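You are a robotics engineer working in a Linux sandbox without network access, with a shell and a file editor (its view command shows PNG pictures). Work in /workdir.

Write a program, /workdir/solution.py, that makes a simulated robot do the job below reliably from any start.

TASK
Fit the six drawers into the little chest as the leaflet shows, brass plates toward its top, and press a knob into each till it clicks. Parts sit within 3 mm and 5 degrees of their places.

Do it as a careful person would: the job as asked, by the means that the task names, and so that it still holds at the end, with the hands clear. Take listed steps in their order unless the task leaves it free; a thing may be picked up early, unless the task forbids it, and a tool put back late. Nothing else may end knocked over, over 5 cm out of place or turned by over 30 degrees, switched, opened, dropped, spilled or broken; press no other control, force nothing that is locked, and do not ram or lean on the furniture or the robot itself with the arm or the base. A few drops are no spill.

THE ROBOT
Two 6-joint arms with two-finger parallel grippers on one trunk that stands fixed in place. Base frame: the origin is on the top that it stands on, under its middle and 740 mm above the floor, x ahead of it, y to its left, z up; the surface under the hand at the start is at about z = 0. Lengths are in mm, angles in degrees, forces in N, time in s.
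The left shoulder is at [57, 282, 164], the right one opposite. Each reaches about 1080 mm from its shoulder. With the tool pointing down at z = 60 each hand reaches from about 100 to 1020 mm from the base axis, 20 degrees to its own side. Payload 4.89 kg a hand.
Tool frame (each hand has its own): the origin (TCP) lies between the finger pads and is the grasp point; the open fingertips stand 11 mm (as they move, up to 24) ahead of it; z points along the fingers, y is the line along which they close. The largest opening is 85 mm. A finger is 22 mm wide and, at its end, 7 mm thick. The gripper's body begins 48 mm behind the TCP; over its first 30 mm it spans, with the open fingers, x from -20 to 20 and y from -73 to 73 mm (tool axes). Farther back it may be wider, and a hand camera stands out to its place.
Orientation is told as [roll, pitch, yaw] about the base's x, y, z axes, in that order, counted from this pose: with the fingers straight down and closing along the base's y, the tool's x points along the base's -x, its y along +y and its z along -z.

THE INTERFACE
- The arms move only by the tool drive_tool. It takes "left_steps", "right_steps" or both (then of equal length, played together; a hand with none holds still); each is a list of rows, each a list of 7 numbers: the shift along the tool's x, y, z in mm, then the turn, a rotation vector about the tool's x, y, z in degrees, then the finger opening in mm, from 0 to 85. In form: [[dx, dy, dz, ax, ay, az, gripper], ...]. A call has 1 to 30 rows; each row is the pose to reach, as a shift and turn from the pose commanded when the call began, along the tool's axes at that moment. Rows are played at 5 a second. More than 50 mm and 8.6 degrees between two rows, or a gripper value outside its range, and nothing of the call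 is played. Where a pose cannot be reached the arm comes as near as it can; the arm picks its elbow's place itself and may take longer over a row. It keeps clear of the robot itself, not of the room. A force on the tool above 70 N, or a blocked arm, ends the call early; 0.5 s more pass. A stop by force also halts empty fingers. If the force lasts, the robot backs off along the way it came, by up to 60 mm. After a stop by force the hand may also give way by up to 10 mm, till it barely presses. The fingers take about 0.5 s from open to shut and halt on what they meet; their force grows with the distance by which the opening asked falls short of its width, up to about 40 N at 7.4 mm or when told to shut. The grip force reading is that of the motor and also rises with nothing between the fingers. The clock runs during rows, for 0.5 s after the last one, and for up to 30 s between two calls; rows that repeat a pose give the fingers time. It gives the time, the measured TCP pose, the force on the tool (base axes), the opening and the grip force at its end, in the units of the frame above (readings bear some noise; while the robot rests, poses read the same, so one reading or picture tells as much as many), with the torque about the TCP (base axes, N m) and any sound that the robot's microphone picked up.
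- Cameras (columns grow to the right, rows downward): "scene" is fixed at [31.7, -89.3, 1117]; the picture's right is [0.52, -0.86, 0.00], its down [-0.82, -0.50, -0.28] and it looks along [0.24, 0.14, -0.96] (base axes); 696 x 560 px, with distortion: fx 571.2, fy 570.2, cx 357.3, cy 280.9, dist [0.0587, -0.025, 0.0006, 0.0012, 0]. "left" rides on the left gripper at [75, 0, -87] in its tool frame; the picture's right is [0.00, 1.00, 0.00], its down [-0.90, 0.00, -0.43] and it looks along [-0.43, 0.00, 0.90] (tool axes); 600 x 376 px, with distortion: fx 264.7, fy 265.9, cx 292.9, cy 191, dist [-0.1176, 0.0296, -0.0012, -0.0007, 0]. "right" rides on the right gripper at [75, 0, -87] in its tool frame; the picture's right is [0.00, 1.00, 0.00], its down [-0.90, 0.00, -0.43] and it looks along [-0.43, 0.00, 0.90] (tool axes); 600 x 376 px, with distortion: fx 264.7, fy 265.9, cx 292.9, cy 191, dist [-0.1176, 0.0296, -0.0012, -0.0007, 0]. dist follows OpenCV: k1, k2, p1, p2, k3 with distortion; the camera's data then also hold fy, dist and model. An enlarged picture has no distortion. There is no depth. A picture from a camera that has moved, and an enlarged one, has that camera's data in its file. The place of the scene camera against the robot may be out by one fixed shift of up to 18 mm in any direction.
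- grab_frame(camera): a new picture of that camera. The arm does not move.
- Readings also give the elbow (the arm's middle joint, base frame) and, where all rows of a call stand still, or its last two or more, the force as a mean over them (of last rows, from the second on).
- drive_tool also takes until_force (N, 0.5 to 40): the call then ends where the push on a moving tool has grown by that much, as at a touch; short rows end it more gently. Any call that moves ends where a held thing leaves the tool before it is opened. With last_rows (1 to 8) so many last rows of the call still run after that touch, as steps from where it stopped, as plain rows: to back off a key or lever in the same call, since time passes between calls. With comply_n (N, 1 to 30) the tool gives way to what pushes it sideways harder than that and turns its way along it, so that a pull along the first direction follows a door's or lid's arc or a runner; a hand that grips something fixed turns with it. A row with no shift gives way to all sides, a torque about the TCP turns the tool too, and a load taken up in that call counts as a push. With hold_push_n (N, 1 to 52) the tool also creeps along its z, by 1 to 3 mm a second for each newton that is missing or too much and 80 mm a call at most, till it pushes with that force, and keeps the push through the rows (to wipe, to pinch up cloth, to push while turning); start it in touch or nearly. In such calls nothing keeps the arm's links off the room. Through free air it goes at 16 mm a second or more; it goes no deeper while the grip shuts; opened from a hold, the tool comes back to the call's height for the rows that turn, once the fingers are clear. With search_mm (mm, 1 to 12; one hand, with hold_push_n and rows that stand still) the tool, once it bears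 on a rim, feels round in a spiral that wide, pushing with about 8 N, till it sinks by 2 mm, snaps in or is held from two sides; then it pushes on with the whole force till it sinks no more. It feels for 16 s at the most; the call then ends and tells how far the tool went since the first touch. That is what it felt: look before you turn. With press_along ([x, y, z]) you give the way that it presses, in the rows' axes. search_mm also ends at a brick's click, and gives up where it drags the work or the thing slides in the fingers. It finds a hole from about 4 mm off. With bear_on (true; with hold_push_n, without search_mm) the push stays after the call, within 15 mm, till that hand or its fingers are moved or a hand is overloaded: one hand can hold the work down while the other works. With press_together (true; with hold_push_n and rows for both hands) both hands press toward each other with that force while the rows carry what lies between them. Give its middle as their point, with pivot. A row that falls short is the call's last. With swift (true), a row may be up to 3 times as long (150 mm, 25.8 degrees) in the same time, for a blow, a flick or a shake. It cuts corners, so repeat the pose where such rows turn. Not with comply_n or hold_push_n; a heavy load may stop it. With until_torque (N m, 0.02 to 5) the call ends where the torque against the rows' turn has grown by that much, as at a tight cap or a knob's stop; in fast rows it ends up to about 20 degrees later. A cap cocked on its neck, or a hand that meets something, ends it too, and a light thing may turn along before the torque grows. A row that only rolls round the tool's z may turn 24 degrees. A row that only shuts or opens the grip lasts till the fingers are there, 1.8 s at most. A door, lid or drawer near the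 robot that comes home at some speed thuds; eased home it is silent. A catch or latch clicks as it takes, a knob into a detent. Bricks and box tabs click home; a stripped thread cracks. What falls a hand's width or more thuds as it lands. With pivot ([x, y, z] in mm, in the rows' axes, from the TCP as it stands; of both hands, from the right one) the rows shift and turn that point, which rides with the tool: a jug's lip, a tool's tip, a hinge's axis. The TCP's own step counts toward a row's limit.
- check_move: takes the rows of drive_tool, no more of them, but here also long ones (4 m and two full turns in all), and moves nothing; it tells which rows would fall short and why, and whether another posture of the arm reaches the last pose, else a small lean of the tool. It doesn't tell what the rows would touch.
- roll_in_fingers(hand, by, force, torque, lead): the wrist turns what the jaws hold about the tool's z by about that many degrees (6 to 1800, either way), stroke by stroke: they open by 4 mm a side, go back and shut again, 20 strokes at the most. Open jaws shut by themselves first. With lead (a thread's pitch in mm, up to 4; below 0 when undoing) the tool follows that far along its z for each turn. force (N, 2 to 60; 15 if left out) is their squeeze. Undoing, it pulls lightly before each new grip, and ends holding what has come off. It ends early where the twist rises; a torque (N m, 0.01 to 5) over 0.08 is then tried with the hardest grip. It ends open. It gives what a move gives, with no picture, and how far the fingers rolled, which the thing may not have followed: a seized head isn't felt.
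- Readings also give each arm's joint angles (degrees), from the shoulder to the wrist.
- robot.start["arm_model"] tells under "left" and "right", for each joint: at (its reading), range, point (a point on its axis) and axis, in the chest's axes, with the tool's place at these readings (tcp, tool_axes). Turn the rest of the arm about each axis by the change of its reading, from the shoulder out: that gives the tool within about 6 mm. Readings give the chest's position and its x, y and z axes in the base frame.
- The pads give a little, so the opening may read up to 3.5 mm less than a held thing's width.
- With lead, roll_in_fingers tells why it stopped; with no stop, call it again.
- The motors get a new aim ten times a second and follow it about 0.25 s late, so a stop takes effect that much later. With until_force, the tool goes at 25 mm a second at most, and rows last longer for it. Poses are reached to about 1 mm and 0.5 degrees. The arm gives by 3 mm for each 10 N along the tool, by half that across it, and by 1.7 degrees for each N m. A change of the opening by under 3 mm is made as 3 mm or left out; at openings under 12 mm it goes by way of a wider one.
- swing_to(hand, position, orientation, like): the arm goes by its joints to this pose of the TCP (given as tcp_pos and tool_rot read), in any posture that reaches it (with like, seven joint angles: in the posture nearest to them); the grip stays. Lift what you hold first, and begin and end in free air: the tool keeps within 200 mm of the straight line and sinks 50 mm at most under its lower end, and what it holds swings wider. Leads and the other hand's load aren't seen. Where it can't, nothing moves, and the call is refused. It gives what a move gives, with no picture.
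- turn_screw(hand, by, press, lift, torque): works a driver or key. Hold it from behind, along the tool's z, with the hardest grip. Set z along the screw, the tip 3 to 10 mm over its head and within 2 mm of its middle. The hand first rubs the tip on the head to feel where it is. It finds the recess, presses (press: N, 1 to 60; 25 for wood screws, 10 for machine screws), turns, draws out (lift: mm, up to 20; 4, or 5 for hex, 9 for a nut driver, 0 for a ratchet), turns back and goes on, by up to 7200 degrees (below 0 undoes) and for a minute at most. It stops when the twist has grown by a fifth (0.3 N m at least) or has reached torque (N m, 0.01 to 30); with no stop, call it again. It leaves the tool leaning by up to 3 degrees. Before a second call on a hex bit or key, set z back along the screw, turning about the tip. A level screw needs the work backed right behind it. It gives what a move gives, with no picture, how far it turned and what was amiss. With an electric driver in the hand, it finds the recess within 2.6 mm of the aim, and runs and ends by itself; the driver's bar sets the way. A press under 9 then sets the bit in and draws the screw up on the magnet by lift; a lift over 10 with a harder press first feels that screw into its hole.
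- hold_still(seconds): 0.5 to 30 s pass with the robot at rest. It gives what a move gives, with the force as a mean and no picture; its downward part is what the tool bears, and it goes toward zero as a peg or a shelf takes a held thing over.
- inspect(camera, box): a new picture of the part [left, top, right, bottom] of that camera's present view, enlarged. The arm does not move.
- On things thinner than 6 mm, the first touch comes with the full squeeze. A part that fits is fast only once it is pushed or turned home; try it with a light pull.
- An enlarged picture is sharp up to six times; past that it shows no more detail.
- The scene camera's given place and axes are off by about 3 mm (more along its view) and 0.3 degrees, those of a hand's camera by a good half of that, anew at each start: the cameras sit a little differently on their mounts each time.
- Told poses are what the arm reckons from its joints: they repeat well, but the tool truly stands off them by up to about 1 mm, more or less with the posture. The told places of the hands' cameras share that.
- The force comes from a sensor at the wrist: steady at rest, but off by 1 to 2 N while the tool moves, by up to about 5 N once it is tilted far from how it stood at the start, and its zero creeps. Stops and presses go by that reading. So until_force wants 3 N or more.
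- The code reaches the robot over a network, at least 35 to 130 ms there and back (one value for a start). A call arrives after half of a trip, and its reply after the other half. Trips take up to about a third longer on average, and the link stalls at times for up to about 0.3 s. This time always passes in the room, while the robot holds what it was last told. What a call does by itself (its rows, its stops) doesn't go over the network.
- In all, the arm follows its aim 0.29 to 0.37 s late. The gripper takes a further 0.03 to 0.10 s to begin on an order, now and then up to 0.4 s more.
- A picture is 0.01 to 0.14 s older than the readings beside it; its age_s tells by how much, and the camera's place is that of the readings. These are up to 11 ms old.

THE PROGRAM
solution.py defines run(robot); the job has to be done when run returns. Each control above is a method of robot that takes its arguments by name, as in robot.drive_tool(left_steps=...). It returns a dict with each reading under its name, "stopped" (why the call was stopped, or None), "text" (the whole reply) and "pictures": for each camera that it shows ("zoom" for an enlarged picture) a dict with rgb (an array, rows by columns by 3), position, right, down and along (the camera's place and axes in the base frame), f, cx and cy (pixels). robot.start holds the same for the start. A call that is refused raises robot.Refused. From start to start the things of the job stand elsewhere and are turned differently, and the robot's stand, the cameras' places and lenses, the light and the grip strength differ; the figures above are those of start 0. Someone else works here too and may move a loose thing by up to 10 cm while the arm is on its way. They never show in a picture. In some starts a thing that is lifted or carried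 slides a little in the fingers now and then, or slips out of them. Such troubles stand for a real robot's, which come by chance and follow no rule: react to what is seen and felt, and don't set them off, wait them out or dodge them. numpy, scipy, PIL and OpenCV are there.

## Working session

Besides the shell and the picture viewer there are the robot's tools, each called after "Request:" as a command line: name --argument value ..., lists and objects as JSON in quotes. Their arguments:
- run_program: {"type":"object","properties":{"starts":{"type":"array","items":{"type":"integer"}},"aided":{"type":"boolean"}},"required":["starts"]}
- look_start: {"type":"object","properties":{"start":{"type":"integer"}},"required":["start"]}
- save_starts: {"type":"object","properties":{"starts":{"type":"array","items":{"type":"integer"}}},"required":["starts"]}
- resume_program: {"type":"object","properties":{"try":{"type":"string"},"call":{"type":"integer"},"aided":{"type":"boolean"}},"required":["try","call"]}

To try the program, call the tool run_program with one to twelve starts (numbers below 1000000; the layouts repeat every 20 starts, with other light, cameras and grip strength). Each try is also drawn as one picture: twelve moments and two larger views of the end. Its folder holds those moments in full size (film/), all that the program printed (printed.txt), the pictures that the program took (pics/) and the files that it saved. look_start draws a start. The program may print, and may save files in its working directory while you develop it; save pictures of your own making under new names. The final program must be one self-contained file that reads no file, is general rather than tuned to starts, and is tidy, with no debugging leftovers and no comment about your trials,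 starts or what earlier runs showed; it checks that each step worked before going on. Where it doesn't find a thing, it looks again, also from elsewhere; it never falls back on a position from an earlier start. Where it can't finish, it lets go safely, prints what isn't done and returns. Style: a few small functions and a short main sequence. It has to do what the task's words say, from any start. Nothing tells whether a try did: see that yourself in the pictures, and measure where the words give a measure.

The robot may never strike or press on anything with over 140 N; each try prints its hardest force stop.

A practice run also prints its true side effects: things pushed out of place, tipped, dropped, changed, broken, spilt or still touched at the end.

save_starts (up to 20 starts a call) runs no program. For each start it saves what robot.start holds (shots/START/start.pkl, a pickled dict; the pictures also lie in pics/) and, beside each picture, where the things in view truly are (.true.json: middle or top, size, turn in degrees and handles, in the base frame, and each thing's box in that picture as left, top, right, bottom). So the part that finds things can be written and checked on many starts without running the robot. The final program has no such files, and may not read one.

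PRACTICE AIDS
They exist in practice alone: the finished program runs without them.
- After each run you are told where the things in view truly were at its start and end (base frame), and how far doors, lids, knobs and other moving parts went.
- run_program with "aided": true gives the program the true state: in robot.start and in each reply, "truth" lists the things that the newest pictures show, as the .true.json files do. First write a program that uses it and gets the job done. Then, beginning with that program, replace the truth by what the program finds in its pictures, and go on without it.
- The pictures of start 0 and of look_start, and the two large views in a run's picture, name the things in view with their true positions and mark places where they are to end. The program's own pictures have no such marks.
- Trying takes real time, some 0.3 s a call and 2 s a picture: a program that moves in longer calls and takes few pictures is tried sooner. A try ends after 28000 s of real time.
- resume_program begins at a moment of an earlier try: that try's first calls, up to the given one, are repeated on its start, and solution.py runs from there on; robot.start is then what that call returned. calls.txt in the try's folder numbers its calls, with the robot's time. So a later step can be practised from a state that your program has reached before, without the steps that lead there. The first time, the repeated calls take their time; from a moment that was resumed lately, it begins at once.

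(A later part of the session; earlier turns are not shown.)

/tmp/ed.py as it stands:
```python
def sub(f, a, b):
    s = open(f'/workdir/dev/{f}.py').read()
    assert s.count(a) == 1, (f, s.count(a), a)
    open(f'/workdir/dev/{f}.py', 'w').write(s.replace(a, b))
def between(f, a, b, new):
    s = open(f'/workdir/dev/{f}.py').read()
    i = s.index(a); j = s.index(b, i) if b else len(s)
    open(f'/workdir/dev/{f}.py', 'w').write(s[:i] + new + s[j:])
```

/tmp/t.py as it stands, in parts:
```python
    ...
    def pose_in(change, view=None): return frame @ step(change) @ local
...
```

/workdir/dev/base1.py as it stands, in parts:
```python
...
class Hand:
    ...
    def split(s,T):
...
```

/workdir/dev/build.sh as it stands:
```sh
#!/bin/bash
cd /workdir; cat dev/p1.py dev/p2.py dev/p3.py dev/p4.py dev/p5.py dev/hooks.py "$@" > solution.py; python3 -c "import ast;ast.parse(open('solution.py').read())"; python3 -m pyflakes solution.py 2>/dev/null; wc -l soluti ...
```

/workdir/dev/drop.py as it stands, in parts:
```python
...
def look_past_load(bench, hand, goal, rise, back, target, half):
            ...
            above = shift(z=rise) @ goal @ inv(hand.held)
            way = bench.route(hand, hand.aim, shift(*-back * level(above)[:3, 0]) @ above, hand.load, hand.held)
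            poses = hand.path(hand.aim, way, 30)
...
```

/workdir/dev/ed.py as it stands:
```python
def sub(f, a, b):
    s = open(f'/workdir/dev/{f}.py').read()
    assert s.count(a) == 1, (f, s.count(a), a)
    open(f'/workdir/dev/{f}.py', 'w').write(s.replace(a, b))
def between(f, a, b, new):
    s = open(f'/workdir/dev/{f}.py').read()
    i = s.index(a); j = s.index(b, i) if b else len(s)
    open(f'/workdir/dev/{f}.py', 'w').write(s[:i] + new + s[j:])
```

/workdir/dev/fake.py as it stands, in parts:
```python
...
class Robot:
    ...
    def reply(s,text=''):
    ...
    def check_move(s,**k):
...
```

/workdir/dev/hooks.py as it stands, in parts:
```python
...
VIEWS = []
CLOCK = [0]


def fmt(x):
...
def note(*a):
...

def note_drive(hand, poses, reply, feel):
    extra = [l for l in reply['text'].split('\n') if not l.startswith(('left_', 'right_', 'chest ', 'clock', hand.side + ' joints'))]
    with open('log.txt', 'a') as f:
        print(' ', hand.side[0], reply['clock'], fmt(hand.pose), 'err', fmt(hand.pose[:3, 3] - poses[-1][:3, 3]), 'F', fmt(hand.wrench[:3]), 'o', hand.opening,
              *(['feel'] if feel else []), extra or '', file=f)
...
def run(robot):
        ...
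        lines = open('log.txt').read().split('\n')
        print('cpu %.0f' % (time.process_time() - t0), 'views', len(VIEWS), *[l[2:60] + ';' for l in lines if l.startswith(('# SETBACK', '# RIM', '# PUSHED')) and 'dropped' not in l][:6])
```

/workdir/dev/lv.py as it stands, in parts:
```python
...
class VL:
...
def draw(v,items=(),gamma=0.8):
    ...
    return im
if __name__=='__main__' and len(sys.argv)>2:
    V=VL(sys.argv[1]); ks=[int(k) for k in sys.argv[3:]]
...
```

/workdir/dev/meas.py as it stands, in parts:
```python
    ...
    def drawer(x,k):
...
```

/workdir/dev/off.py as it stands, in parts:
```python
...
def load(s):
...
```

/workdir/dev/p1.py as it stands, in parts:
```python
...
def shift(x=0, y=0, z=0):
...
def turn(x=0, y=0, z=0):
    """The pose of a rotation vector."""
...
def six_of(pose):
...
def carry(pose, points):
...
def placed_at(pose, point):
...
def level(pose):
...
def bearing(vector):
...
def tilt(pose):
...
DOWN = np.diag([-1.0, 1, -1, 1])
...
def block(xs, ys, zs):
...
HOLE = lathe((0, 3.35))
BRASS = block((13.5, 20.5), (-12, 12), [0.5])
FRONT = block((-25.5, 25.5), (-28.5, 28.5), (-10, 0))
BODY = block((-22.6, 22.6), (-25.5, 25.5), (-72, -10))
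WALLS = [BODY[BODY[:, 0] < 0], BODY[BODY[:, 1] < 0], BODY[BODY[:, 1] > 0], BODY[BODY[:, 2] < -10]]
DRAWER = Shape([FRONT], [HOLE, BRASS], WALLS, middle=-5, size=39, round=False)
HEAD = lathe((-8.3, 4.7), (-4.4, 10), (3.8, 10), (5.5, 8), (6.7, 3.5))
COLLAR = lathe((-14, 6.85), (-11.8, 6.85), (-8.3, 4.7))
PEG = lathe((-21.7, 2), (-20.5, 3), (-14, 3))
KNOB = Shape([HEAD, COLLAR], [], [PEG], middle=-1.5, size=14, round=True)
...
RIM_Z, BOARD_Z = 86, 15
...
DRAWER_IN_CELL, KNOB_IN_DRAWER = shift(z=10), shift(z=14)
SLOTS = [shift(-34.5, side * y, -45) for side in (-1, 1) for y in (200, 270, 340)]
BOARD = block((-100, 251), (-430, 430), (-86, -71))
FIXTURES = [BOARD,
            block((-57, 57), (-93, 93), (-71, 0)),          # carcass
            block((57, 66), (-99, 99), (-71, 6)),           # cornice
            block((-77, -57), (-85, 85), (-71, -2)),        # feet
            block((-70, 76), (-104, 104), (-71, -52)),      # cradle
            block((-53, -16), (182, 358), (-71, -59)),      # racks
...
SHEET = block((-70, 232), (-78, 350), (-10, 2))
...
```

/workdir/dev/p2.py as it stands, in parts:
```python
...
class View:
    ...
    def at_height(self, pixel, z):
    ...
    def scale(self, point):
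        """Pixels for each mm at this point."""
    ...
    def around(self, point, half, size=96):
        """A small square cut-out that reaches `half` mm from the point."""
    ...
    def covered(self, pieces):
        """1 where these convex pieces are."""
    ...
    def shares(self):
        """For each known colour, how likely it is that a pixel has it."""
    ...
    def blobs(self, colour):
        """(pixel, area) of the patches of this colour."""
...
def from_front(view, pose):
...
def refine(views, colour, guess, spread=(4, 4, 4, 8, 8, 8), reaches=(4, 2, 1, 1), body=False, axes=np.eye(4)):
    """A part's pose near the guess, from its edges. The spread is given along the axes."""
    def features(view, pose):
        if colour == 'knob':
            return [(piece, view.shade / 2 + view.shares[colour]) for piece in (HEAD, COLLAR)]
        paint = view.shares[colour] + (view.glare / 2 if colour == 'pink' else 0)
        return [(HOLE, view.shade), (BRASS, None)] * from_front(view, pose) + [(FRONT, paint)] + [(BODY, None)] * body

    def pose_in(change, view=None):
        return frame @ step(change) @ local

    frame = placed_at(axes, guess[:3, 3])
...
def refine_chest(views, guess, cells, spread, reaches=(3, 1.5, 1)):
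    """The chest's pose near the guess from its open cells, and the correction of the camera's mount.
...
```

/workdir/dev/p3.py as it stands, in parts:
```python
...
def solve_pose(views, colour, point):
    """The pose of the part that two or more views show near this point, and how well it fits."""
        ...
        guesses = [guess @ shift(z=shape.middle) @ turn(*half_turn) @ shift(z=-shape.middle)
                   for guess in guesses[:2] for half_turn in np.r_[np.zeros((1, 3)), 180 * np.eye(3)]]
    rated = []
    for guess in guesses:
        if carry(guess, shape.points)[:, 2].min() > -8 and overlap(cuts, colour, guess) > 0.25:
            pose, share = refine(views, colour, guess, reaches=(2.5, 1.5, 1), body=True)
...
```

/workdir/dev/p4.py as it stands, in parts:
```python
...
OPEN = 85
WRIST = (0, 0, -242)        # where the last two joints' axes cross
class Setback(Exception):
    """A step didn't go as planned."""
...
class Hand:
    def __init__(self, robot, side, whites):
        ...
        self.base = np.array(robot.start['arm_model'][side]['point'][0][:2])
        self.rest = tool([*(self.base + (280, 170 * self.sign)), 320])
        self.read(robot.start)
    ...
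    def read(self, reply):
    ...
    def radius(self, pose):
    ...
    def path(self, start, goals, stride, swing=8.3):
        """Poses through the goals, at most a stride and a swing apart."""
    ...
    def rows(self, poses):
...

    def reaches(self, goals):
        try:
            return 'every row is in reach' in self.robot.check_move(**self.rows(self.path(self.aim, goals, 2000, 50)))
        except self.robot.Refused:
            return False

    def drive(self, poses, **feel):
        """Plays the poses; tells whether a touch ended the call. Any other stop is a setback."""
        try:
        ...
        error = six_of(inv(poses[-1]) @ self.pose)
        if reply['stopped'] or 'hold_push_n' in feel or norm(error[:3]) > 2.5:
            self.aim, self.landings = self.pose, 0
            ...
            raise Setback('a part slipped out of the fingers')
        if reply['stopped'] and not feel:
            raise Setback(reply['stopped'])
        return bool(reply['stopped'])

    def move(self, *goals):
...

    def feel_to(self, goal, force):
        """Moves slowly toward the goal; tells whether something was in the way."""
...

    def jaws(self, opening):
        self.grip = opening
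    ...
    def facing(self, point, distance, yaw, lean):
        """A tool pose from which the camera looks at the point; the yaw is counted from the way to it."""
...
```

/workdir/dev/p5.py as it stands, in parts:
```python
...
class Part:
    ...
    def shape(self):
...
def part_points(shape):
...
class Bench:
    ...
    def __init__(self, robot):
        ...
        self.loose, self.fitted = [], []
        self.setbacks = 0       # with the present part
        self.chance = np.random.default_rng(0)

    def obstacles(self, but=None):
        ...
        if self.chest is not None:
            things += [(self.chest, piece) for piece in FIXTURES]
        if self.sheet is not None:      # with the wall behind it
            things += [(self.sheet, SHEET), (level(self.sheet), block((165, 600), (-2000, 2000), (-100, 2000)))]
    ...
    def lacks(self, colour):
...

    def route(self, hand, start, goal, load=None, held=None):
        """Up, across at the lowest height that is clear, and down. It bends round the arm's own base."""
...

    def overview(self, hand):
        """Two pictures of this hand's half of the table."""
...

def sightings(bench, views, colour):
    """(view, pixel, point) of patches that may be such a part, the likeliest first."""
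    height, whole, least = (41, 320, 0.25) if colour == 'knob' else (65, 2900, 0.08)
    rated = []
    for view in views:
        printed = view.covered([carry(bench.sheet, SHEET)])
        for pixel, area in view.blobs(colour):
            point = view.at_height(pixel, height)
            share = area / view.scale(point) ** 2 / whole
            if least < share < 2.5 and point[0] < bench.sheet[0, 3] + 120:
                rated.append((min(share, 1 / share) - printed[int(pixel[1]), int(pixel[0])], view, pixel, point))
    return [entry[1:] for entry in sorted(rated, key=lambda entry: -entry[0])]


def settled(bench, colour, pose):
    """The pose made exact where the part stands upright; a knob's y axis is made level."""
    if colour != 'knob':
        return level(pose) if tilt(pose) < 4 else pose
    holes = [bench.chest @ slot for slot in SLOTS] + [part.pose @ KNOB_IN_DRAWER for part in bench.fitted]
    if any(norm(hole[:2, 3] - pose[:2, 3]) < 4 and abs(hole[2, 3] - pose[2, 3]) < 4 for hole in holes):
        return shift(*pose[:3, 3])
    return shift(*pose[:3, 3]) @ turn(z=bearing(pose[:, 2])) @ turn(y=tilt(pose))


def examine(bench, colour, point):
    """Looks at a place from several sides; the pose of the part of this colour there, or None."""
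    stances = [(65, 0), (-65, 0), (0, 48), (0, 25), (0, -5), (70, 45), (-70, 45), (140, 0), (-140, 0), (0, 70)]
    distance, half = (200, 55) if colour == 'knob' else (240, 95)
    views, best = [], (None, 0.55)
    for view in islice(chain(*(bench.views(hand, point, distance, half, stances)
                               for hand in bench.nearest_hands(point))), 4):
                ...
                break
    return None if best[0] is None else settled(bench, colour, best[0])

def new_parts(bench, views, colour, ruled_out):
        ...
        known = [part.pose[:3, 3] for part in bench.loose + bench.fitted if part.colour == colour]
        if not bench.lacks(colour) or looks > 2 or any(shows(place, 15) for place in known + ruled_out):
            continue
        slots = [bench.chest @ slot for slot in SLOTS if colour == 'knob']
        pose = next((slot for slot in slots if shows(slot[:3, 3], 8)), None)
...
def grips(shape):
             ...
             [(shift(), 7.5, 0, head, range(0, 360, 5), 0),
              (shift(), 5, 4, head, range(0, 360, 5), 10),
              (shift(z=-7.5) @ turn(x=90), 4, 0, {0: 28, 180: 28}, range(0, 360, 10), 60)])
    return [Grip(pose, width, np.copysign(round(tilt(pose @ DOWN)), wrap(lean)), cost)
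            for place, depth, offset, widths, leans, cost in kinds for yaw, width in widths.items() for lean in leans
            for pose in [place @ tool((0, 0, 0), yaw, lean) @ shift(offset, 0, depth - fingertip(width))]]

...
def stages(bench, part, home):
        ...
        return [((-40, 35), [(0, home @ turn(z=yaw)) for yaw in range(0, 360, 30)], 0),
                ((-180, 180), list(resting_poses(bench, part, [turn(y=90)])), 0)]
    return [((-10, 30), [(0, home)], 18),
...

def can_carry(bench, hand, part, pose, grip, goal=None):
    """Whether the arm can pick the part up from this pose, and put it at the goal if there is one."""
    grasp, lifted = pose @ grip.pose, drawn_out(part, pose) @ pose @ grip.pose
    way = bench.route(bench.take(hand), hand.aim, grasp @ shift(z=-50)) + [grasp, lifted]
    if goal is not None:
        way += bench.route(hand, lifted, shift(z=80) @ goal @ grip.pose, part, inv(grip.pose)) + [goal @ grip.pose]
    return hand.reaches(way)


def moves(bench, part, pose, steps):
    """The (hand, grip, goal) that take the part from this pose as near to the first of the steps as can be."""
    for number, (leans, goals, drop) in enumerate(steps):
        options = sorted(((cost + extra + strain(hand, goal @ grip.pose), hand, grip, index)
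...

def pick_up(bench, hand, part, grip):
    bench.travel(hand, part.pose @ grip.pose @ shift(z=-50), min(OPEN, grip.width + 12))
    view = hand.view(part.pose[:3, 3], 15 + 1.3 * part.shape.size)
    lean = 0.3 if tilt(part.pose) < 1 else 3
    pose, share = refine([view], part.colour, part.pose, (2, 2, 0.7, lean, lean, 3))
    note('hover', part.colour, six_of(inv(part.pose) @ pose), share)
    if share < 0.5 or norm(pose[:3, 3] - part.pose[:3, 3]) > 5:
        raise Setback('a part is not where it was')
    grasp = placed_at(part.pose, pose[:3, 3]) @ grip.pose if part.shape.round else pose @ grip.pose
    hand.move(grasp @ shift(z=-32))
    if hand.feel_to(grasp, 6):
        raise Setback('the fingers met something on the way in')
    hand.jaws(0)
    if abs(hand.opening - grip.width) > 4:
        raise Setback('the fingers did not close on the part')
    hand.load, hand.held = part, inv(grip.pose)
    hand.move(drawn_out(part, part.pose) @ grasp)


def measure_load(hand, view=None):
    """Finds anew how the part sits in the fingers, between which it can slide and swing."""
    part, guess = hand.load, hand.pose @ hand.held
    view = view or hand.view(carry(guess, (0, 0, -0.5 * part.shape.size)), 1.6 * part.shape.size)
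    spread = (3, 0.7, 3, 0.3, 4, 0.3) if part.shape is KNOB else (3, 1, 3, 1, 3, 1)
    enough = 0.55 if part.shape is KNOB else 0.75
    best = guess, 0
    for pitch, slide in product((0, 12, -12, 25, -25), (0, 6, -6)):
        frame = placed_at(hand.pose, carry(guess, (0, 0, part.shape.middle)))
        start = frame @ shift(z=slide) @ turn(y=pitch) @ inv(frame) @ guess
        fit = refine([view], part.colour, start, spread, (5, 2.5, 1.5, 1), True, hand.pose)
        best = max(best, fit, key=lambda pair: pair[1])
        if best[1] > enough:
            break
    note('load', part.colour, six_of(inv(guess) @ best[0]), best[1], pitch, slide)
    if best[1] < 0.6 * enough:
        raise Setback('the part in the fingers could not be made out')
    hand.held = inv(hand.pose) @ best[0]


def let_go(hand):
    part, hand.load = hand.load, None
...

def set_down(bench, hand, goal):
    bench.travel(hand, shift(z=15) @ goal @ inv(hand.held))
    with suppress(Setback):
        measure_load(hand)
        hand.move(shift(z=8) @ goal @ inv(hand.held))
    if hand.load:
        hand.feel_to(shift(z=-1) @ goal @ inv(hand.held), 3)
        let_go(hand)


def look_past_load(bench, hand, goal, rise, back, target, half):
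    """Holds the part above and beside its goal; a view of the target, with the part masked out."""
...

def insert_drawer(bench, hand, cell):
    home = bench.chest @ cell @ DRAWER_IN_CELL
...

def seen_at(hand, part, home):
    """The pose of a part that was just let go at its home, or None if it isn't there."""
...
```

```bash
cd /workdir; cat > /tmp/e1.py <<'EOF'
exec(open('/workdir/dev/ed.py').read())
# --- shapes / features
sub('p1', "FRONT = block((-25.5, 25.5), (-28.5, 28.5), (-10, 0))\n", "FRONT = block((-25.5, 25.5), (-28.5, 28.5), (-10, 0))\nFACE = FRONT[FRONT[:, 2] == 0]\n")
sub('p1', "BOARD = block((-100, 251)", "OVER_CHEST = block((-57, 57), (-93, 93), (0, 90))       # where a dropped drawer may stand\nBOARD = block((-100, 251)")
between('p2', "        if colour == 'knob':\n            return [(piece, view.shade", "    def pose_in(change, view=None)", '''        if colour == 'knob':
            cue = view.shade / 2 + view.shares[colour]
            return [(HEAD, cue), (COLLAR, cue), *[(PEG, None)] * body][::1 if from_front(view, pose) else -1]
        paint = view.shares[colour] + (view.glare / 2 if colour == 'pink' else 0)
        marks = [(HOLE, view.shade), (BRASS, None), *[(FACE, None)] * body]
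        return marks * from_front(view, pose) + [(FRONT, paint), *[(BODY, None)] * body]

''')
sub('p3', """                   for guess in guesses[:2] for half_turn in np.r_[np.zeros((1, 3)), 180 * np.eye(3)]]
""", """                   for guess in guesses[:2] for half_turn in np.r_[np.zeros((1, 3)), 180 * np.eye(3)]]
    else:
        guesses += [guess @ turn(x=180) for guess in guesses[:2]]
""")
# --- hand
sub('p4', "(280, 170 * self.sign)", "(356, 275 * self.sign)")
between('p4', "    def reaches(self, goals):", "    def drive(", '''    def reaches(self, goals):
        poses = max((self.path(self.aim, goals, 2000, swing) for swing in (25, 50, 100)), key=lambda poses: len(poses) <= 30)
        try:
            return 'every row is in reach' in self.robot.check_move(**self.rows(poses))
        except self.robot.Refused:
            return False

''')
sub('p4', """        if reply['stopped'] and not feel:
            raise Setback(reply['stopped'])
""", """        if not feel and (reply['stopped'] or norm(error) > 6):
            raise Setback(reply['stopped'] or 'the arm fell short')
""")
sub('p4', "if reply['stopped'] or 'hold_push_n' in feel or norm(error[:3]) > 2.5:", "if reply['stopped'] or norm(error[:3]) > 2.5:")
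between('p4', "    def feel_to(", "    def jaws(", '''    def feel_to(self, goal, force, stride=2):
        """Moves slowly toward the goal; tells whether something was in the way."""
        return self.drive(self.path(self.aim, [goal], stride), until_force=force)

''')
# --- bench
sub('p5', """            things += [(self.chest, piece) for piece in FIXTURES]
""", """            things += [(self.chest, piece) for piece in FIXTURES + [OVER_CHEST] * self.searching]
""")
sub('p5', "        self.setbacks = 0       # with the present part\n", "        self.setbacks = 0       # with the present part\n        self.searching = False  # for a drawer, which may then be anywhere\n")
between('p5', "    def route(self", "    def overview(", '''    def route(self, hand, stops, load=None, held=None):
        """Up, across at the lowest height that is clear, and down. It bends round the arm's own base."""
        across = stops[:1]
        for start, goal in pairwise(stops):
            nearest = min(hand.path(start, [goal], 40), key=hand.radius)
            if hand.radius(nearest) < min(240, hand.radius(start) - 5, hand.radius(goal) - 5):
                away = carry(nearest, WRIST)[:2] - hand.base
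                across.append(shift(*away * (280 / norm(away) - 1)) @ nearest)
            across.append(goal)
        for height in np.arange(min(stop[2, 3] for stop in stops) if load else 205, 400, 15):
            way = [shift(z=max(0, height - pose[2, 3])) @ pose for pose in across]
            poses = way[:1] + hand.path(way[0], way[1:], 25, 15)
            points = [hand.points(pose, OPEN if load is None else 60) for pose in poses]
            points += [carry(pose @ held, part_points(load.shape)) for pose in poses if load]
            if self.clearance(np.concatenate(points), load) > 12:
                break
        return way + stops[-1:]

    def travel(self, hand, goal, opening=None):
        """Goes straight to the goal if the arm can; else it turns last, turns first or goes by way of its rest."""
        detours = [], [placed_at(hand.aim, goal[:3, 3])], [placed_at(goal, hand.aim[:3, 3])], [hand.rest]
        ways = (self.route(hand, [hand.aim, *detour, goal], hand.load, hand.held) for detour in detours)
        way = next(filter(hand.reaches, ways), None)
        if way is None:
            raise Setback('the arm cannot get there')
        if opening is not None and hand.aim[2, 3] < 150:
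            hand.move(way.pop(0))
        hand.grip = hand.grip if opening is None else opening
        hand.move(*way)

    def views(self, hand, point, distance, half, stances):
        """Views of the point from those stances (yaw, lean) that can be reached and that differ."""
        ways = []
        for stance in stances:
            poses = (hand.facing(point, distance + more, *stance) for more in (0, 40, 80))
            pose = next((pose for pose in poses if self.clearance(hand.points(pose, OPEN)) > 25), None)
            if pose is None or hand.radius(pose) < 200 or any((pose @ hand.mount)[:3, 2] @ way > 0.94 for way in ways):
                continue
            if self.take(hand).reaches(self.route(hand, [hand.aim, pose]) + self.route(hand, [pose, hand.rest])):
                self.travel(hand, pose, OPEN)
                ways.append((pose @ hand.mount)[:3, 2])
                yield hand.view(point, half)

''')
between('p5', "def sightings(", "def examine(", '''def sightings(bench, views, colour):
    """(view, pixel, point) of patches that may be such a part, on the board or the chest; the likeliest first."""
    heights, whole, least = ((35, 105), 320, 0.25) if colour == 'knob' else ((65, 135), 2900, 0.08)
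    rated = []
    for view in views:
        printed = view.covered([carry(bench.sheet, SHEET)])
        for (pixel, area), height in product(view.blobs(colour), heights):
            point = view.at_height(pixel, height)
            share = area / view.scale(point) ** 2 / whole
            over_chest = all(abs(carry(inv(bench.chest), point)[:2]) < (75, 105))
            if least < share < 2.5 and point[0] < bench.sheet[0, 3] + 120 and (height < RIM_Z or over_chest):
                merit = min(share, 1 / share) - printed[int(pixel[1]), int(pixel[0])] + 0.3 * (height > RIM_Z)
                rated.append((merit, view, pixel, point))
    return [entry[1:] for entry in sorted(rated, key=lambda entry: -entry[0])]


def settled(bench, colour, pose):
    """The pose made exact where the part rests on a flat side; a knob's y axis is made level."""
    if colour != 'knob':
        return level(pose) if tilt(pose) < 4 else pose
    holes = [bench.chest @ slot for slot in SLOTS] + [part.pose @ KNOB_IN_DRAWER for part in bench.fitted]
    if any(norm(hole[:2, 3] - pose[:2, 3]) < 4 and abs(hole[2, 3] - pose[2, 3]) < 4 for hole in holes):
        return shift(*pose[:3, 3])
    slant = 180 if abs(tilt(pose) - 90) > 75 else 90 if abs(tilt(pose) - 90) < 10 else tilt(pose)
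    return shift(*pose[:3, 3]) @ turn(z=bearing(pose[:, 2])) @ turn(y=slant)


''')
sub('p5', "    views, best = [], (None, 0.55)\n", "    views, best, bench.searching = [], (None, 0.55), colour != 'knob'\n")
sub('p5', "    return None if best[0] is None else settled", "    bench.searching = False\n    return None if best[0] is None else settled")
sub('p5', """        if not bench.lacks(colour) or looks > 2 or any(shows(place, 15) for place in known + ruled_out):
            continue
""", """        if (not bench.lacks(colour) or looks > 2 or any(shows(place, 15) for place in known)
                or any(norm(place - point) < 25 for place in ruled_out)):
            continue
""")
# --- grips and plans
sub('p5', """              (shift(), 5, 4, head, range(0, 360, 5), 10),
""", """              (shift(), 5, 4, head, range(0, 360, 5), 10),
              (shift(), 5, -4, head, range(45, 320, 5), 10),
              (shift(), 3.5, 5.5, head, range(45, 320, 5), 30),
              (shift(), 3.5, -5.5, head, range(45, 320, 5), 30),
""")
sub('p5', "list(resting_poses(bench, part, [turn(y=90)])), 0)]", "list(resting_poses(bench, part, [turn(y=90)])), 6)]")
between('p5', "def can_carry(", "def moves(", '''def can_carry(bench, hand, part, pose, grip, goal=None):
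    """Whether the arm can pick the part up from this pose and, given a goal, put it there and get away."""
    grasp, lifted = pose @ grip.pose, drawn_out(part, pose) @ pose @ grip.pose
    way = bench.route(bench.take(hand), [hand.aim, grasp @ shift(z=-50)]) + [grasp, lifted]
    if goal is not None:
        seat, away = goal @ grip.pose, goal @ grip.pose @ shift(z=-55)
        way += bench.route(hand, [lifted, shift(z=80) @ seat], part, inv(grip.pose))
        way += [seat, away] + bench.route(hand, [away, hand.rest])
    return hand.reaches(way)


''')
# --- handling
between('p5', "def pick_up(", "def let_go(", '''def pick_up(bench, hand, part, grip):
    bench.travel(hand, part.pose @ grip.pose @ shift(z=-50), min(OPEN, grip.width + 12))
    view = hand.view(part.pose[:3, 3], 15 + 1.3 * part.shape.size)
    lean = 0.3 if tilt(part.pose) < 1 else 3
    pose, share = refine([view], part.colour, part.pose, (2, 2, 0.7, lean, lean, 3))
    note('hover', part.colour, six_of(inv(part.pose) @ pose), share)
    if share < 0.4 or norm(pose[:3, 3] - part.pose[:3, 3]) > 5:
        raise Setback('a part is not where it was')
    grasp = placed_at(part.pose, pose[:3, 3]) @ grip.pose if part.shape.round else pose @ grip.pose
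    hand.move(grasp @ shift(z=-32))
    hand.feel_to(grasp, 6, 4)
    x, _, z = carry(inv(hand.pose), grasp[:3, 3])
    if z > 3.5:
        raise Setback('the fingers met something on the way in')
    hand.jaws(0)
    if abs(hand.opening - grip.width) > 4:
        raise Setback('the fingers did not close on the part')
    hand.load, hand.held = part, shift(x, 0, z) @ inv(grip.pose)
    hand.move(drawn_out(part, part.pose) @ grasp)


def measure_load(hand, view=None):
    """Finds anew how the part sits in the fingers, between which it can slide and swing."""
    part, guess = hand.load, hand.pose @ hand.held
    view = view or hand.view(carry(guess, (0, 0, -0.5 * part.shape.size)), 1.6 * part.shape.size)
    spread, pitches = ((0.5, 0.5, 4, 0, 0, 0), [0]) if part.shape is KNOB else ((3, 1, 3, 1, 3, 1), [0, 12, -12, 25, -25])
    axes = level(hand.pose)
    best = guess, 0.45
    for pitch, slide in product(pitches, (0, -5, 5)):
        frame = placed_at(axes, carry(guess, (0, 0, part.shape.middle)))
        start = frame @ shift(z=slide) @ turn(y=pitch) @ inv(frame) @ guess
        pose, share = refine([view], part.colour, start, spread, (5, 2.5, 1.5, 1), True, axes)
        best = (pose, share) if share > best[1] + 0.03 else best
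        if best[1] > 0.92:
            break
    note('load', part.colour, six_of(inv(guess) @ best[0]), best[1], pitch, slide)
    hand.held = inv(hand.pose) @ best[0]


''')
between('p5', "def set_down(", "def look_past_load(", '''def set_down(bench, hand, goal):
    bench.travel(hand, shift(z=15) @ goal @ inv(hand.held))
    measure_load(hand)
    hand.move(shift(z=10) @ goal @ inv(hand.held))
    hand.feel_to(shift(z=-1) @ goal @ inv(hand.held), 4)
    let_go(hand)


''')
between('p5', "def insert_drawer(", "def seen_at(", '''def pecks(hand):
    """Shifts to try until a part enters, most of them along the pads, where its place is least sure."""
    offsets = (0, 0), (1.5, 0), (-1.5, 0), (3, 0), (-3, 0), (0, 0), (0, 1.5), (0, -1.5), (4.5, 0), (-4.5, 0)
    return [shift(*level(hand.aim)[:3, :2] @ offset) for offset in offsets]


def insert_drawer(bench, hand, cell):
    home = bench.chest @ cell @ DRAWER_IN_CELL
    view = look_past_load(bench, hand, home, 82, 60, (bench.chest @ cell)[:3, 3], 45)
    view = replace(view, blockers=view.blockers + [carry(part.pose, FRONT) for part in bench.fitted])
    seen, _, share = refine_chest([view], bench.chest @ cell, [np.eye(4)], [2, 2, 0.3, 0, 0, 1] + [0] * 6)
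    note('cell', six_of(inv(bench.chest @ cell) @ seen), share)
    home = seen @ DRAWER_IN_CELL if share > 0.5 else home
    for peck in pecks(hand):
        hand.move(shift(z=78) @ peck @ home @ inv(hand.held))
        measure_load(hand)
        seat = peck @ home @ inv(hand.held)
        hand.move(shift(z=68) @ seat)
        note('aimed', six_of(inv(home) @ hand.pose @ hand.held), carry(inv(home) @ hand.pose @ hand.held, (0, 0, -72)))
        hand.feel_to(shift(z=52) @ seat, 6)
        if hand.pose[2, 3] < seat[2, 3] + 56:
            hand.feel_to(shift(z=release_height(bench, hand, hand.load, seat, hand.opening)) @ seat, 15, 10)
            return let_go(hand)
        note('RIM', hand.pose[2, 3] - seat[2, 3])
    raise Setback('a drawer would not enter its cell')


def insert_knob(bench, hand, goal, drawer):
    view = look_past_load(bench, hand, goal, 26, 16, drawer.pose[:3, 3] + (0, 0, 12), 42)
    knobs = [carry(part.pose, HEAD) for part in bench.fitted if part.shape is KNOB]
    seen, share = refine([replace(view, blockers=view.blockers + knobs)], drawer.colour, drawer.pose,
                         (1.5, 1.5, 0.3, 0, 0, 1), (3, 1.5, 1))
    note('hole', six_of(inv(drawer.pose) @ seen), share)
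    goal = placed_at(goal, ((seen if share > 0.4 else drawer.pose) @ KNOB_IN_DRAWER)[:3, 3])
    seat, on_face = goal @ inv(hand.held), 8.5
    for peck in pecks(hand):
        hand.move(shift(z=16) @ peck @ seat)
        hand.feel_to(shift(z=-3) @ peck @ seat, 4, 1.5)
        height = hand.pose[2, 3] - seat[2, 3]
        note('peck', height, six_of(inv(seat) @ hand.pose))
        if height < on_face - 4:
            hand.held = inv(hand.pose) @ shift(z=2) @ goal
            if tilt(seat @ DOWN) < 10:      # a slanted grip would let the knob swing
                hand.feel_to(shift(z=-14) @ hand.aim, 28)
                hand.load.clicked = 'heard: snap' in hand.report
                note('pressed', hand.load.clicked, six_of(inv(seat) @ hand.pose))
            return let_go(hand)
        note('FACE', height)
        on_face = max(on_face, height)
        hand.move(shift(z=16) @ peck @ seat)
    raise Setback('a knob would not enter its hole')


''')
sub('drop', "bench.route(hand, hand.aim, shift(*-back * level(above)[:3, 0]) @ above, hand.load, hand.held)", "bench.route(hand, [hand.aim, shift(*-back * level(above)[:3, 0]) @ above], hand.load, hand.held)")
sub('hooks', "('# SETBACK', '# RIM', '# PUSHED')", "('# SETBACK', '# RIM', '# FACE', '# PUSHED')")
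sub('hooks', "def note_drive(hand, poses, reply, feel):\n", "def note_drive(hand, poses, reply, feel):\n    if reply['clock'] > CAP:\n        raise RuntimeError('time cap')\n")
sub('hooks', "CLOCK = [0]\n", "CAP = 2000\n")
EOF
python3 /tmp/e1.py && dev/build.sh && python3 - <<'EOF'
import pickle
s=pickle.load(open('/workdir/shots/0/start.pkl','rb'))
print(list(s)); print(s['arm_model']['left']['point'][0], s['arm_model']['right']['point'][0])
EOF
grep -h '^# examine knob' runs/012*/log.txt | wc -l; for r in 103 104 106 107 109 112; do echo $r; grep -h '^# examine knob' runs/012_start$r/log.txt | cut -c11-140 | head -14; done
```

```text
1368 solution.py
['stopped', 'text', 'clock', 'left_tcp_pos', 'left_tool_rot', 'left_ft_force', 'left_ft_torque', 'left_opening', 'left_grip_force', 'left_joint angles', 'left_elbow', 'right_tcp_pos', 'right_tool_rot', 'right_ft_force', 'right_ft_torque', 'right_opening', 'right_grip_force', 'right_joint angles', 'right_elbow', 'chest position', 'chest axes', 'pictures', 'arm_model']
[60.0, 420.0, 0.0] [60.0, -420.0, 0.0]
429
103
knob [264.0 -224.1 41.0] 2 <[266.2 -215.1 41.3 3.9 0.30 -126.8]> 0.78 v57
knob [264.0 -224.1 41.0] 3 <[266.2 -214.9 41.2 1.4 0.19 -130.9]> 0.80 v58
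knob [264.0 -224.1 41.0] 4 <[266.1 -214.8 41.5 -5.3 -0.87 175.0]> 0.81 v59
knob [264.2 -152.4 41.0] 2 <[266.1 -144.8 41.0 2.3 1.1 -127.1]> 0.82 v76
knob [264.2 -152.7 41.0] 2 <[266.1 -144.7 41.1 0.86 -2.4 2.1]> 0.82 v93
knob [263.9 -152.1 41.0] 2 <[266.2 -144.7 41.0 2.2 0.23 -71.6]> 0.82 v107
104
knob [393.4 85.0 41.0] 2 None 0 v62
knob [393.4 85.0 41.0] 3 <[395.9 80.5 44.8] tilt 28 to -79 xz -0.46> 0.24 v63
knob [393.4 85.0 41.0] 4 <[393.7 79.4 36.8] tilt 18 to -95 xz -0.27> 0.32 v64
knob [334.8 -228.5 41.0] 2 <[333.6 -239.4 27.0 7.0 -3.3 4.2]> 0.53 v118
knob [334.8 -228.5 41.0] 3 <[331.7 -237.5 25.9] tilt 90 to 140 xz -1.00> 0.72 v119
knob [334.8 -228.5 41.0] 4 <[331.8 -237.4 25.7] tilt 95 to 140 xz -0.99> 0.71 v120
knob [213.9 -83.0 41.0] 2 <[210.5 -76.0 23.7 0.49 1.1 0.17]> 0.71 v131
knob [213.9 -83.0 41.0] 3 <[210.4 -75.9 23.8 2.2 1.5 -127.9]> 0.70 v132
knob [213.9 -83.0 41.0] 4 <[210.3 -76.1 24.1 2.9 -0.53 0.56]> 0.70 v133
knob [280.4 81.3 99.3] 2 <[275.3 71.7 103.8] yaw -0 tilt 2>v 0.61 v138
knob [280.4 81.3 99.3] 3 <[275.4 71.8 103.6] yaw -2 tilt 1>v 0.59 v139
knob [280.4 81.3 99.3] 4 <[275.3 71.7 103.6] yaw -1 tilt 4>v 0.64 v140
knob [267.9 127.0 41.0] 2 None 0 v146
knob [267.9 127.0 41.0] 3 None 0 v147
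106
knob [390.6 143.2 41.0] 2 None 0 v31
knob [390.6 143.2 41.0] 3 None 0 v32
knob [389.6 142.6 41.0] 2 None 0 v58
knob [389.6 142.6 41.0] 3 None 0 v59
107
knob [423.0 0.71 41.0] 2 None 0 v24
knob [423.0 0.71 41.0] 3 None 0 v25
knob [431.8 1.3 41.0] 2 None 0 v41
knob [431.8 1.3 41.0] 3 None 0 v42
knob [432.5 1.6 41.0] 2 None 0 v53
knob [432.5 1.6 41.0] 3 None 0 v54
knob [321.0 -66.6 41.0] 2 <[321.0 -61.6 27.2] tilt 9 to -121 xz -0.16> 0.55 v98
knob [321.0 -66.6 41.0] 3 <[321.1 -61.4 27.3 6.8 2.0 3.5]> 0.56 v99
knob [321.0 -66.6 41.0] 4 <[324.4 -63.2 26.8] tilt 72 to -31 xz -0.95> 0.67 v100
knob [327.8 70.1 109.0] 2 <[328.2 70.8 105.5] tilt 15 to 127 xz -0.26> 0.57 v105
knob [327.8 70.1 109.0] 3 <[330.5 73.8 106.5] tilt 64 to 61 xz -0.90> 0.70 v106
knob [327.8 70.1 109.0] 4 <[330.5 73.8 107.4] tilt 87 to 60 xz -0.95> 0.60 v107
knob [323.5 72.0 112.7] 2 <[330.4 72.8 106.0] tilt 68 to -25 xz -0.93> 0.65 v114
knob [323.5 72.0 112.7] 3 <[330.4 72.9 106.4] tilt 67 to -25 xz -0.91> 0.65 v115
109
knob [264.0 -183.7 41.0] 2 <[265.1 -174.8 40.5 -1.4 -2.1 175.3]> 0.81 v24
knob [265.8 233.1 41.0] 2 <[266.4 225.9 41.0 -1.3 -0.91 119.9]> 0.70 v140
knob [265.8 233.1 41.0] 3 <[266.4 225.9 41.1 0.61 0.24 59.9]> 0.75 v141
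knob [265.8 233.1 41.0] 4 <[266.5 225.6 40.7 -2.5 1.4 60.7]> 0.73 v142
knob [358.9 -242.4 41.0] 2 <[358.6 -255.4 32.1] tilt 9 to -173 xz 0.15> 0.47 v144
knob [358.9 -242.4 41.0] 3 <[356.1 -250.4 24.7] tilt 94 to 126 xz -1.00> 0.71 v145
knob [358.9 -242.4 41.0] 4 <[356.1 -250.4 25.0] tilt 96 to 124 xz -0.99> 0.69 v146
knob [234.9 -126.0 41.0] 2 <[233.5 -125.5 25.8] tilt 65 to -65 xz -0.91> 0.74 v157
knob [234.9 -126.0 41.0] 3 <[233.5 -125.5 25.8] tilt 66 to -65 xz -0.91> 0.77 v158
knob [234.9 -126.0 41.0] 4 <[233.4 -125.5 26.3] tilt 67 to -66 xz -0.92> 0.76 v159
knob [265.9 233.0 41.0] 2 <[266.3 225.8 40.9 -1.8 -0.19 121.2]> 0.71 v161
knob [265.9 233.0 41.0] 3 <[266.3 225.8 40.9 -0.01 2.6 58.0]> 0.76 v162
knob [265.9 233.0 41.0] 4 <[266.4 225.7 40.8 -1.9 2.4 116.4]> 0.72 v163
knob [553.3 -99.5 41.0] 2 <[558.8 -109.6 17.9] tilt 87 to -92 xz -1.00> 0.68 v178
112
```

```bash
cd /workdir; cat > /tmp/t1.py <<'EOF'
import re,glob
exec(open('/workdir/dev/lv.py').read().replace("__name__=='__main__'","False"))
ims=[];labs=[]
for run in ['012_start104','012_start107','012_start109','010_start105','010_start108']:
    V=VL(run); n=0
    for l in open(f'/workdir/runs/{run}/log.txt'):
        m=re.match(r'# examine knob \[(.*?)\] (\d) (.*) ([\d.]+) v(\d+)',l)
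        if not m or m[3]=='None' or int(m[2])>3: continue
        n+=1
        if n>16: break
        pt=np.array(m[1].split(),float); c=int(m[2]); k=int(m[5])
        vs=V[k-min(c,3)+1:k+1]; t=time.time()
        pose,fit=solve_pose(vs,'knob',pt)
        print(run[-3:],k,c,'old',m[3][:60],m[4],'| new',fmt(pose),'%.2f'%fit,'%.1fs'%(time.time()-t))
        if c==3 and pose is not None and len(ims)<42:
            for v in vs: ims.append(draw(v.around(pose[:3,3],26,220),[(pose,[HEAD,COLLAR,PEG],(0,255,0))])); labs.append(run[-3:]+':%d'%k)
sheet(ims,6,labels=labs,maxw=1500)
EOF
python3 /tmp/t1.py
```

```text
104 63 3 old <[395.9 80.5 44.8] tilt 28 to -79 xz -0.46> 0.24 | new <[393.6 83.2 48.0] tilt 95 to 129 xz -1.00> 0.27 1.8s
104 118 2 old <[333.6 -239.4 27.0 7.0 -3.3 4.2]> 0.53 | new <[333.6 -239.4 27.0 7.0 -3.3 4.2]> 0.53 1.2s
104 119 3 old <[331.7 -237.5 25.9] tilt 90 to 140 xz -1.00> 0.72 | new <[331.7 -237.5 25.9] tilt 91 to 139 xz -0.99> 0.72 1.8s
104 131 2 old <[210.5 -76.0 23.7 0.49 1.1 0.17]> 0.71 | new <[210.5 -76.0 23.7 0.49 1.1 0.17]> 0.71 1.0s
104 132 3 old <[210.4 -75.9 23.8 2.2 1.5 -127.9]> 0.70 | new <[210.4 -75.9 22.7] yaw 54 tilt 0> 0.71 1.3s
104 138 2 old <[275.3 71.7 103.8] yaw -0 tilt 2>v 0.61 | new <[275.4 71.8 103.6] yaw 0 tilt 0> 0.65 1.3s
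104 139 3 old <[275.4 71.8 103.6] yaw -2 tilt 1>v 0.59 | new <[275.4 71.8 103.4] yaw -5 tilt 0> 0.63 2.5s
104 154 3 old <[228.8 15.7 95.2] tilt 46 to -118 xz -0.72> 0.55 | new <[228.8 15.8 95.3] tilt 46 to -121 xz -0.72> 0.57 2.3s
104 168 3 old <[230.9 20.0 91.6] tilt 41 to 79 xz -0.65> 0.52 | new <[229.9 19.3 93.5] tilt 33 to 84 xz -0.54> 0.52 2.1s
104 182 3 old <[230.5 20.5 91.4] tilt 52 to 92 xz -0.79> 0.54 | new <[231.2 18.8 90.9] tilt 23 to -82 xz -0.35> 0.52 2.0s
104 229 2 old <[259.2 85.2 103.9] yaw -244 tilt 3>v 0.51 | new <[259.2 85.3 103.9] yaw -245 tilt 1>v 0.59 1.3s
104 230 3 old <[259.9 85.9 103.3] yaw -246 tilt 3>v 0.54 | new <[259.8 85.9 103.4] yaw -244 tilt 2>v 0.57 1.9s
104 241 2 old <[259.4 85.3 104.3] yaw -242 tilt 5>v 0.51 | new <[259.3 85.2 104.1] yaw -246 tilt 1>v 0.56 1.4s
104 242 3 old <[259.9 85.7 103.5] yaw -4 tilt 2>v 0.52 | new <[259.8 85.8 103.6] yaw -246 tilt 2>v 0.55 2.0s
104 251 2 old <[215.3 274.6 40.9 -2.9 -1.8 112.6]> 0.80 | new <[215.3 274.6 40.9 -2.9 -1.8 112.6]> 0.80 1.6s
104 252 3 old <[215.1 274.6 41.1 1.8 0.66 -125.9]> 0.79 | new <[215.1 274.6 41.1 1.8 0.66 -125.9]> 0.79 1.9s
107 98 2 old <[321.0 -61.6 27.2] tilt 9 to -121 xz -0.16> 0.55 | new <[322.0 -61.5 24.2] tilt 46 to 168 xz -0.71> 0.55 1.5s
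107 99 3 old <[321.1 -61.4 27.3 6.8 2.0 3.5]> 0.56 | new <[321.1 -61.4 27.3 6.8 2.0 3.5]> 0.56 2.5s
107 105 2 old <[328.2 70.8 105.5] tilt 15 to 127 xz -0.26> 0.57 | new <[328.2 70.8 105.5] tilt 15 to 127 xz -0.26> 0.57 1.3s
107 106 3 old <[330.5 73.8 106.5] tilt 64 to 61 xz -0.90> 0.70 | new <[330.5 73.8 106.6] tilt 64 to 60 xz -0.89> 0.71 1.8s
107 114 2 old <[330.4 72.8 106.0] tilt 68 to -25 xz -0.93> 0.65 | new <[330.3 72.8 106.0] tilt 70 to -24 xz -0.93> 0.67 1.6s
107 115 3 old <[330.4 72.9 106.4] tilt 67 to -25 xz -0.91> 0.65 | new <[330.3 72.9 106.2] tilt 68 to -24 xz -0.92> 0.67 2.2s
107 136 2 old <[321.2 -61.5 26.7] tilt 10 to -114 xz -0.17> 0.57 | new <[321.2 -61.5 26.7] tilt 10 to -114 xz -0.17> 0.57 1.1s
107 137 3 old <[322.7 -61.8 23.5] tilt 10 to -134 xz -0.17> 0.55 | new <[322.7 -61.8 23.5] tilt 10 to -134 xz -0.17> 0.55 1.9s
107 141 2 old <[336.4 70.6 102.0] yaw -0 tilt 2>v 0.63 | new <[335.8 70.4 103.5] yaw 1 tilt 5>v 0.62 1.4s
107 142 3 old <[335.9 70.4 102.9] yaw 2 tilt 2>v 0.60 | new <[335.7 70.3 103.8] yaw 1 tilt 2>v 0.58 2.1s
107 158 2 old <[321.3 -61.4 26.9] tilt 10 to -103 xz -0.17> 0.56 | new <[321.3 -61.4 26.9] tilt 10 to -103 xz -0.17> 0.56 1.3s
107 159 3 old <[321.4 -61.3 26.9 5.3 7.4 -129.0]> 0.54 | new <[321.4 -61.3 26.9 5.3 7.4 -129.0]> 0.54 2.1s
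107 163 2 old <[335.9 70.3 103.2] yaw -0 tilt 3>v 0.64 | new <[335.8 70.3 103.6] yaw 0 tilt 0> 0.62 1.5s
107 164 3 old <[335.9 70.3 103.1] yaw 4 tilt 2>v 0.60 | new <[335.8 70.4 103.9] yaw -2 tilt 2>v 0.57 2.1s
107 179 2 old <[321.3 -61.5 26.7] tilt 9 to -105 xz -0.15> 0.56 | new <[321.3 -61.5 26.7] tilt 9 to -105 xz -0.15> 0.56 1.4s
107 180 3 old <[323.0 -61.5 23.5] yaw -4 tilt 43>v 0.53 | new <[322.5 -61.4 24.0] tilt 43 to 171 xz -0.67> 0.54 1.9s
109 24 2 old <[265.1 -174.8 40.5 -1.4 -2.1 175.3]> 0.81 | new <[265.1 -174.8 40.5 -1.4 -2.1 175.3]> 0.81 1.6s
109 140 2 old <[266.4 225.9 41.0 -1.3 -0.91 119.9]> 0.70 | new <[266.4 225.9 41.0 -1.3 -0.91 119.9]> 0.70 1.1s
109 141 3 old <[266.4 225.9 41.1 0.61 0.24 59.9]> 0.75 | new <[266.4 225.9 41.1 0.61 0.24 59.9]> 0.75 2.1s
109 144 2 old <[358.6 -255.4 32.1] tilt 9 to -173 xz 0.15> 0.47 | new <[357.6 -251.6 24.0] yaw -200 tilt 53>v 0.49 1.2s
109 145 3 old <[356.1 -250.4 24.7] tilt 94 to 126 xz -1.00> 0.71 | new <[356.2 -250.4 24.8] tilt 92 to 125 xz -1.00> 0.72 1.8s
109 157 2 old <[233.5 -125.5 25.8] tilt 65 to -65 xz -0.91> 0.74 | new <[233.6 -125.6 25.5] tilt 69 to -65 xz -0.94> 0.77 1.6s
109 158 3 old <[233.5 -125.5 25.8] tilt 66 to -65 xz -0.91> 0.77 | new <[233.5 -125.6 25.8] tilt 68 to -65 xz -0.93> 0.77 1.8s
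109 161 2 old <[266.3 225.8 40.9 -1.8 -0.19 121.2]> 0.71 | new <[266.3 225.8 40.9 -1.8 -0.19 121.2]> 0.71 1.1s
109 162 3 old <[266.3 225.8 40.9 -0.01 2.6 58.0]> 0.76 | new <[266.3 225.8 40.9 -0.01 2.6 58.0]> 0.76 1.5s
109 178 2 old <[558.8 -109.6 17.9] tilt 87 to -92 xz -1.00> 0.68 | new <[559.0 -109.7 17.6] tilt 85 to -94 xz -1.00> 0.67 1.1s
109 179 3 old <[559.0 -109.9 17.8] tilt 83 to -95 xz -0.99> 0.69 | new <[559.3 -109.8 17.4] tilt 88 to -95 xz -1.00> 0.71 1.5s
109 194 2 old <[229.5 -118.0 26.3] tilt 65 to -66 xz -0.90> 0.75 | new <[229.5 -118.0 26.4] tilt 64 to -67 xz -0.90> 0.73 1.4s
109 195 3 old <[229.5 -118.0 26.3] tilt 65 to -65 xz -0.91> 0.76 | new <[229.6 -118.1 26.1] tilt 69 to -64 xz -0.93> 0.75 1.7s
109 211 2 old <[558.8 -110.1 18.1] tilt 82 to -95 xz -0.99> 0.67 | new <[559.1 -110.0 17.7] tilt 87 to -96 xz -0.99> 0.68 1.3s
109 212 3 old <[559.4 -109.8 17.2] tilt 91 to -92 xz -0.99> 0.70 | new <[559.4 -109.9 17.4] tilt 91 to -94 xz -0.98> 0.72 1.8s
109 234 2 old <[558.9 -109.9 17.9] tilt 90 to -91 xz -0.99> 0.67 | new <[559.2 -110.0 17.6] tilt 87 to -96 xz -1.00> 0.67 1.3s
```

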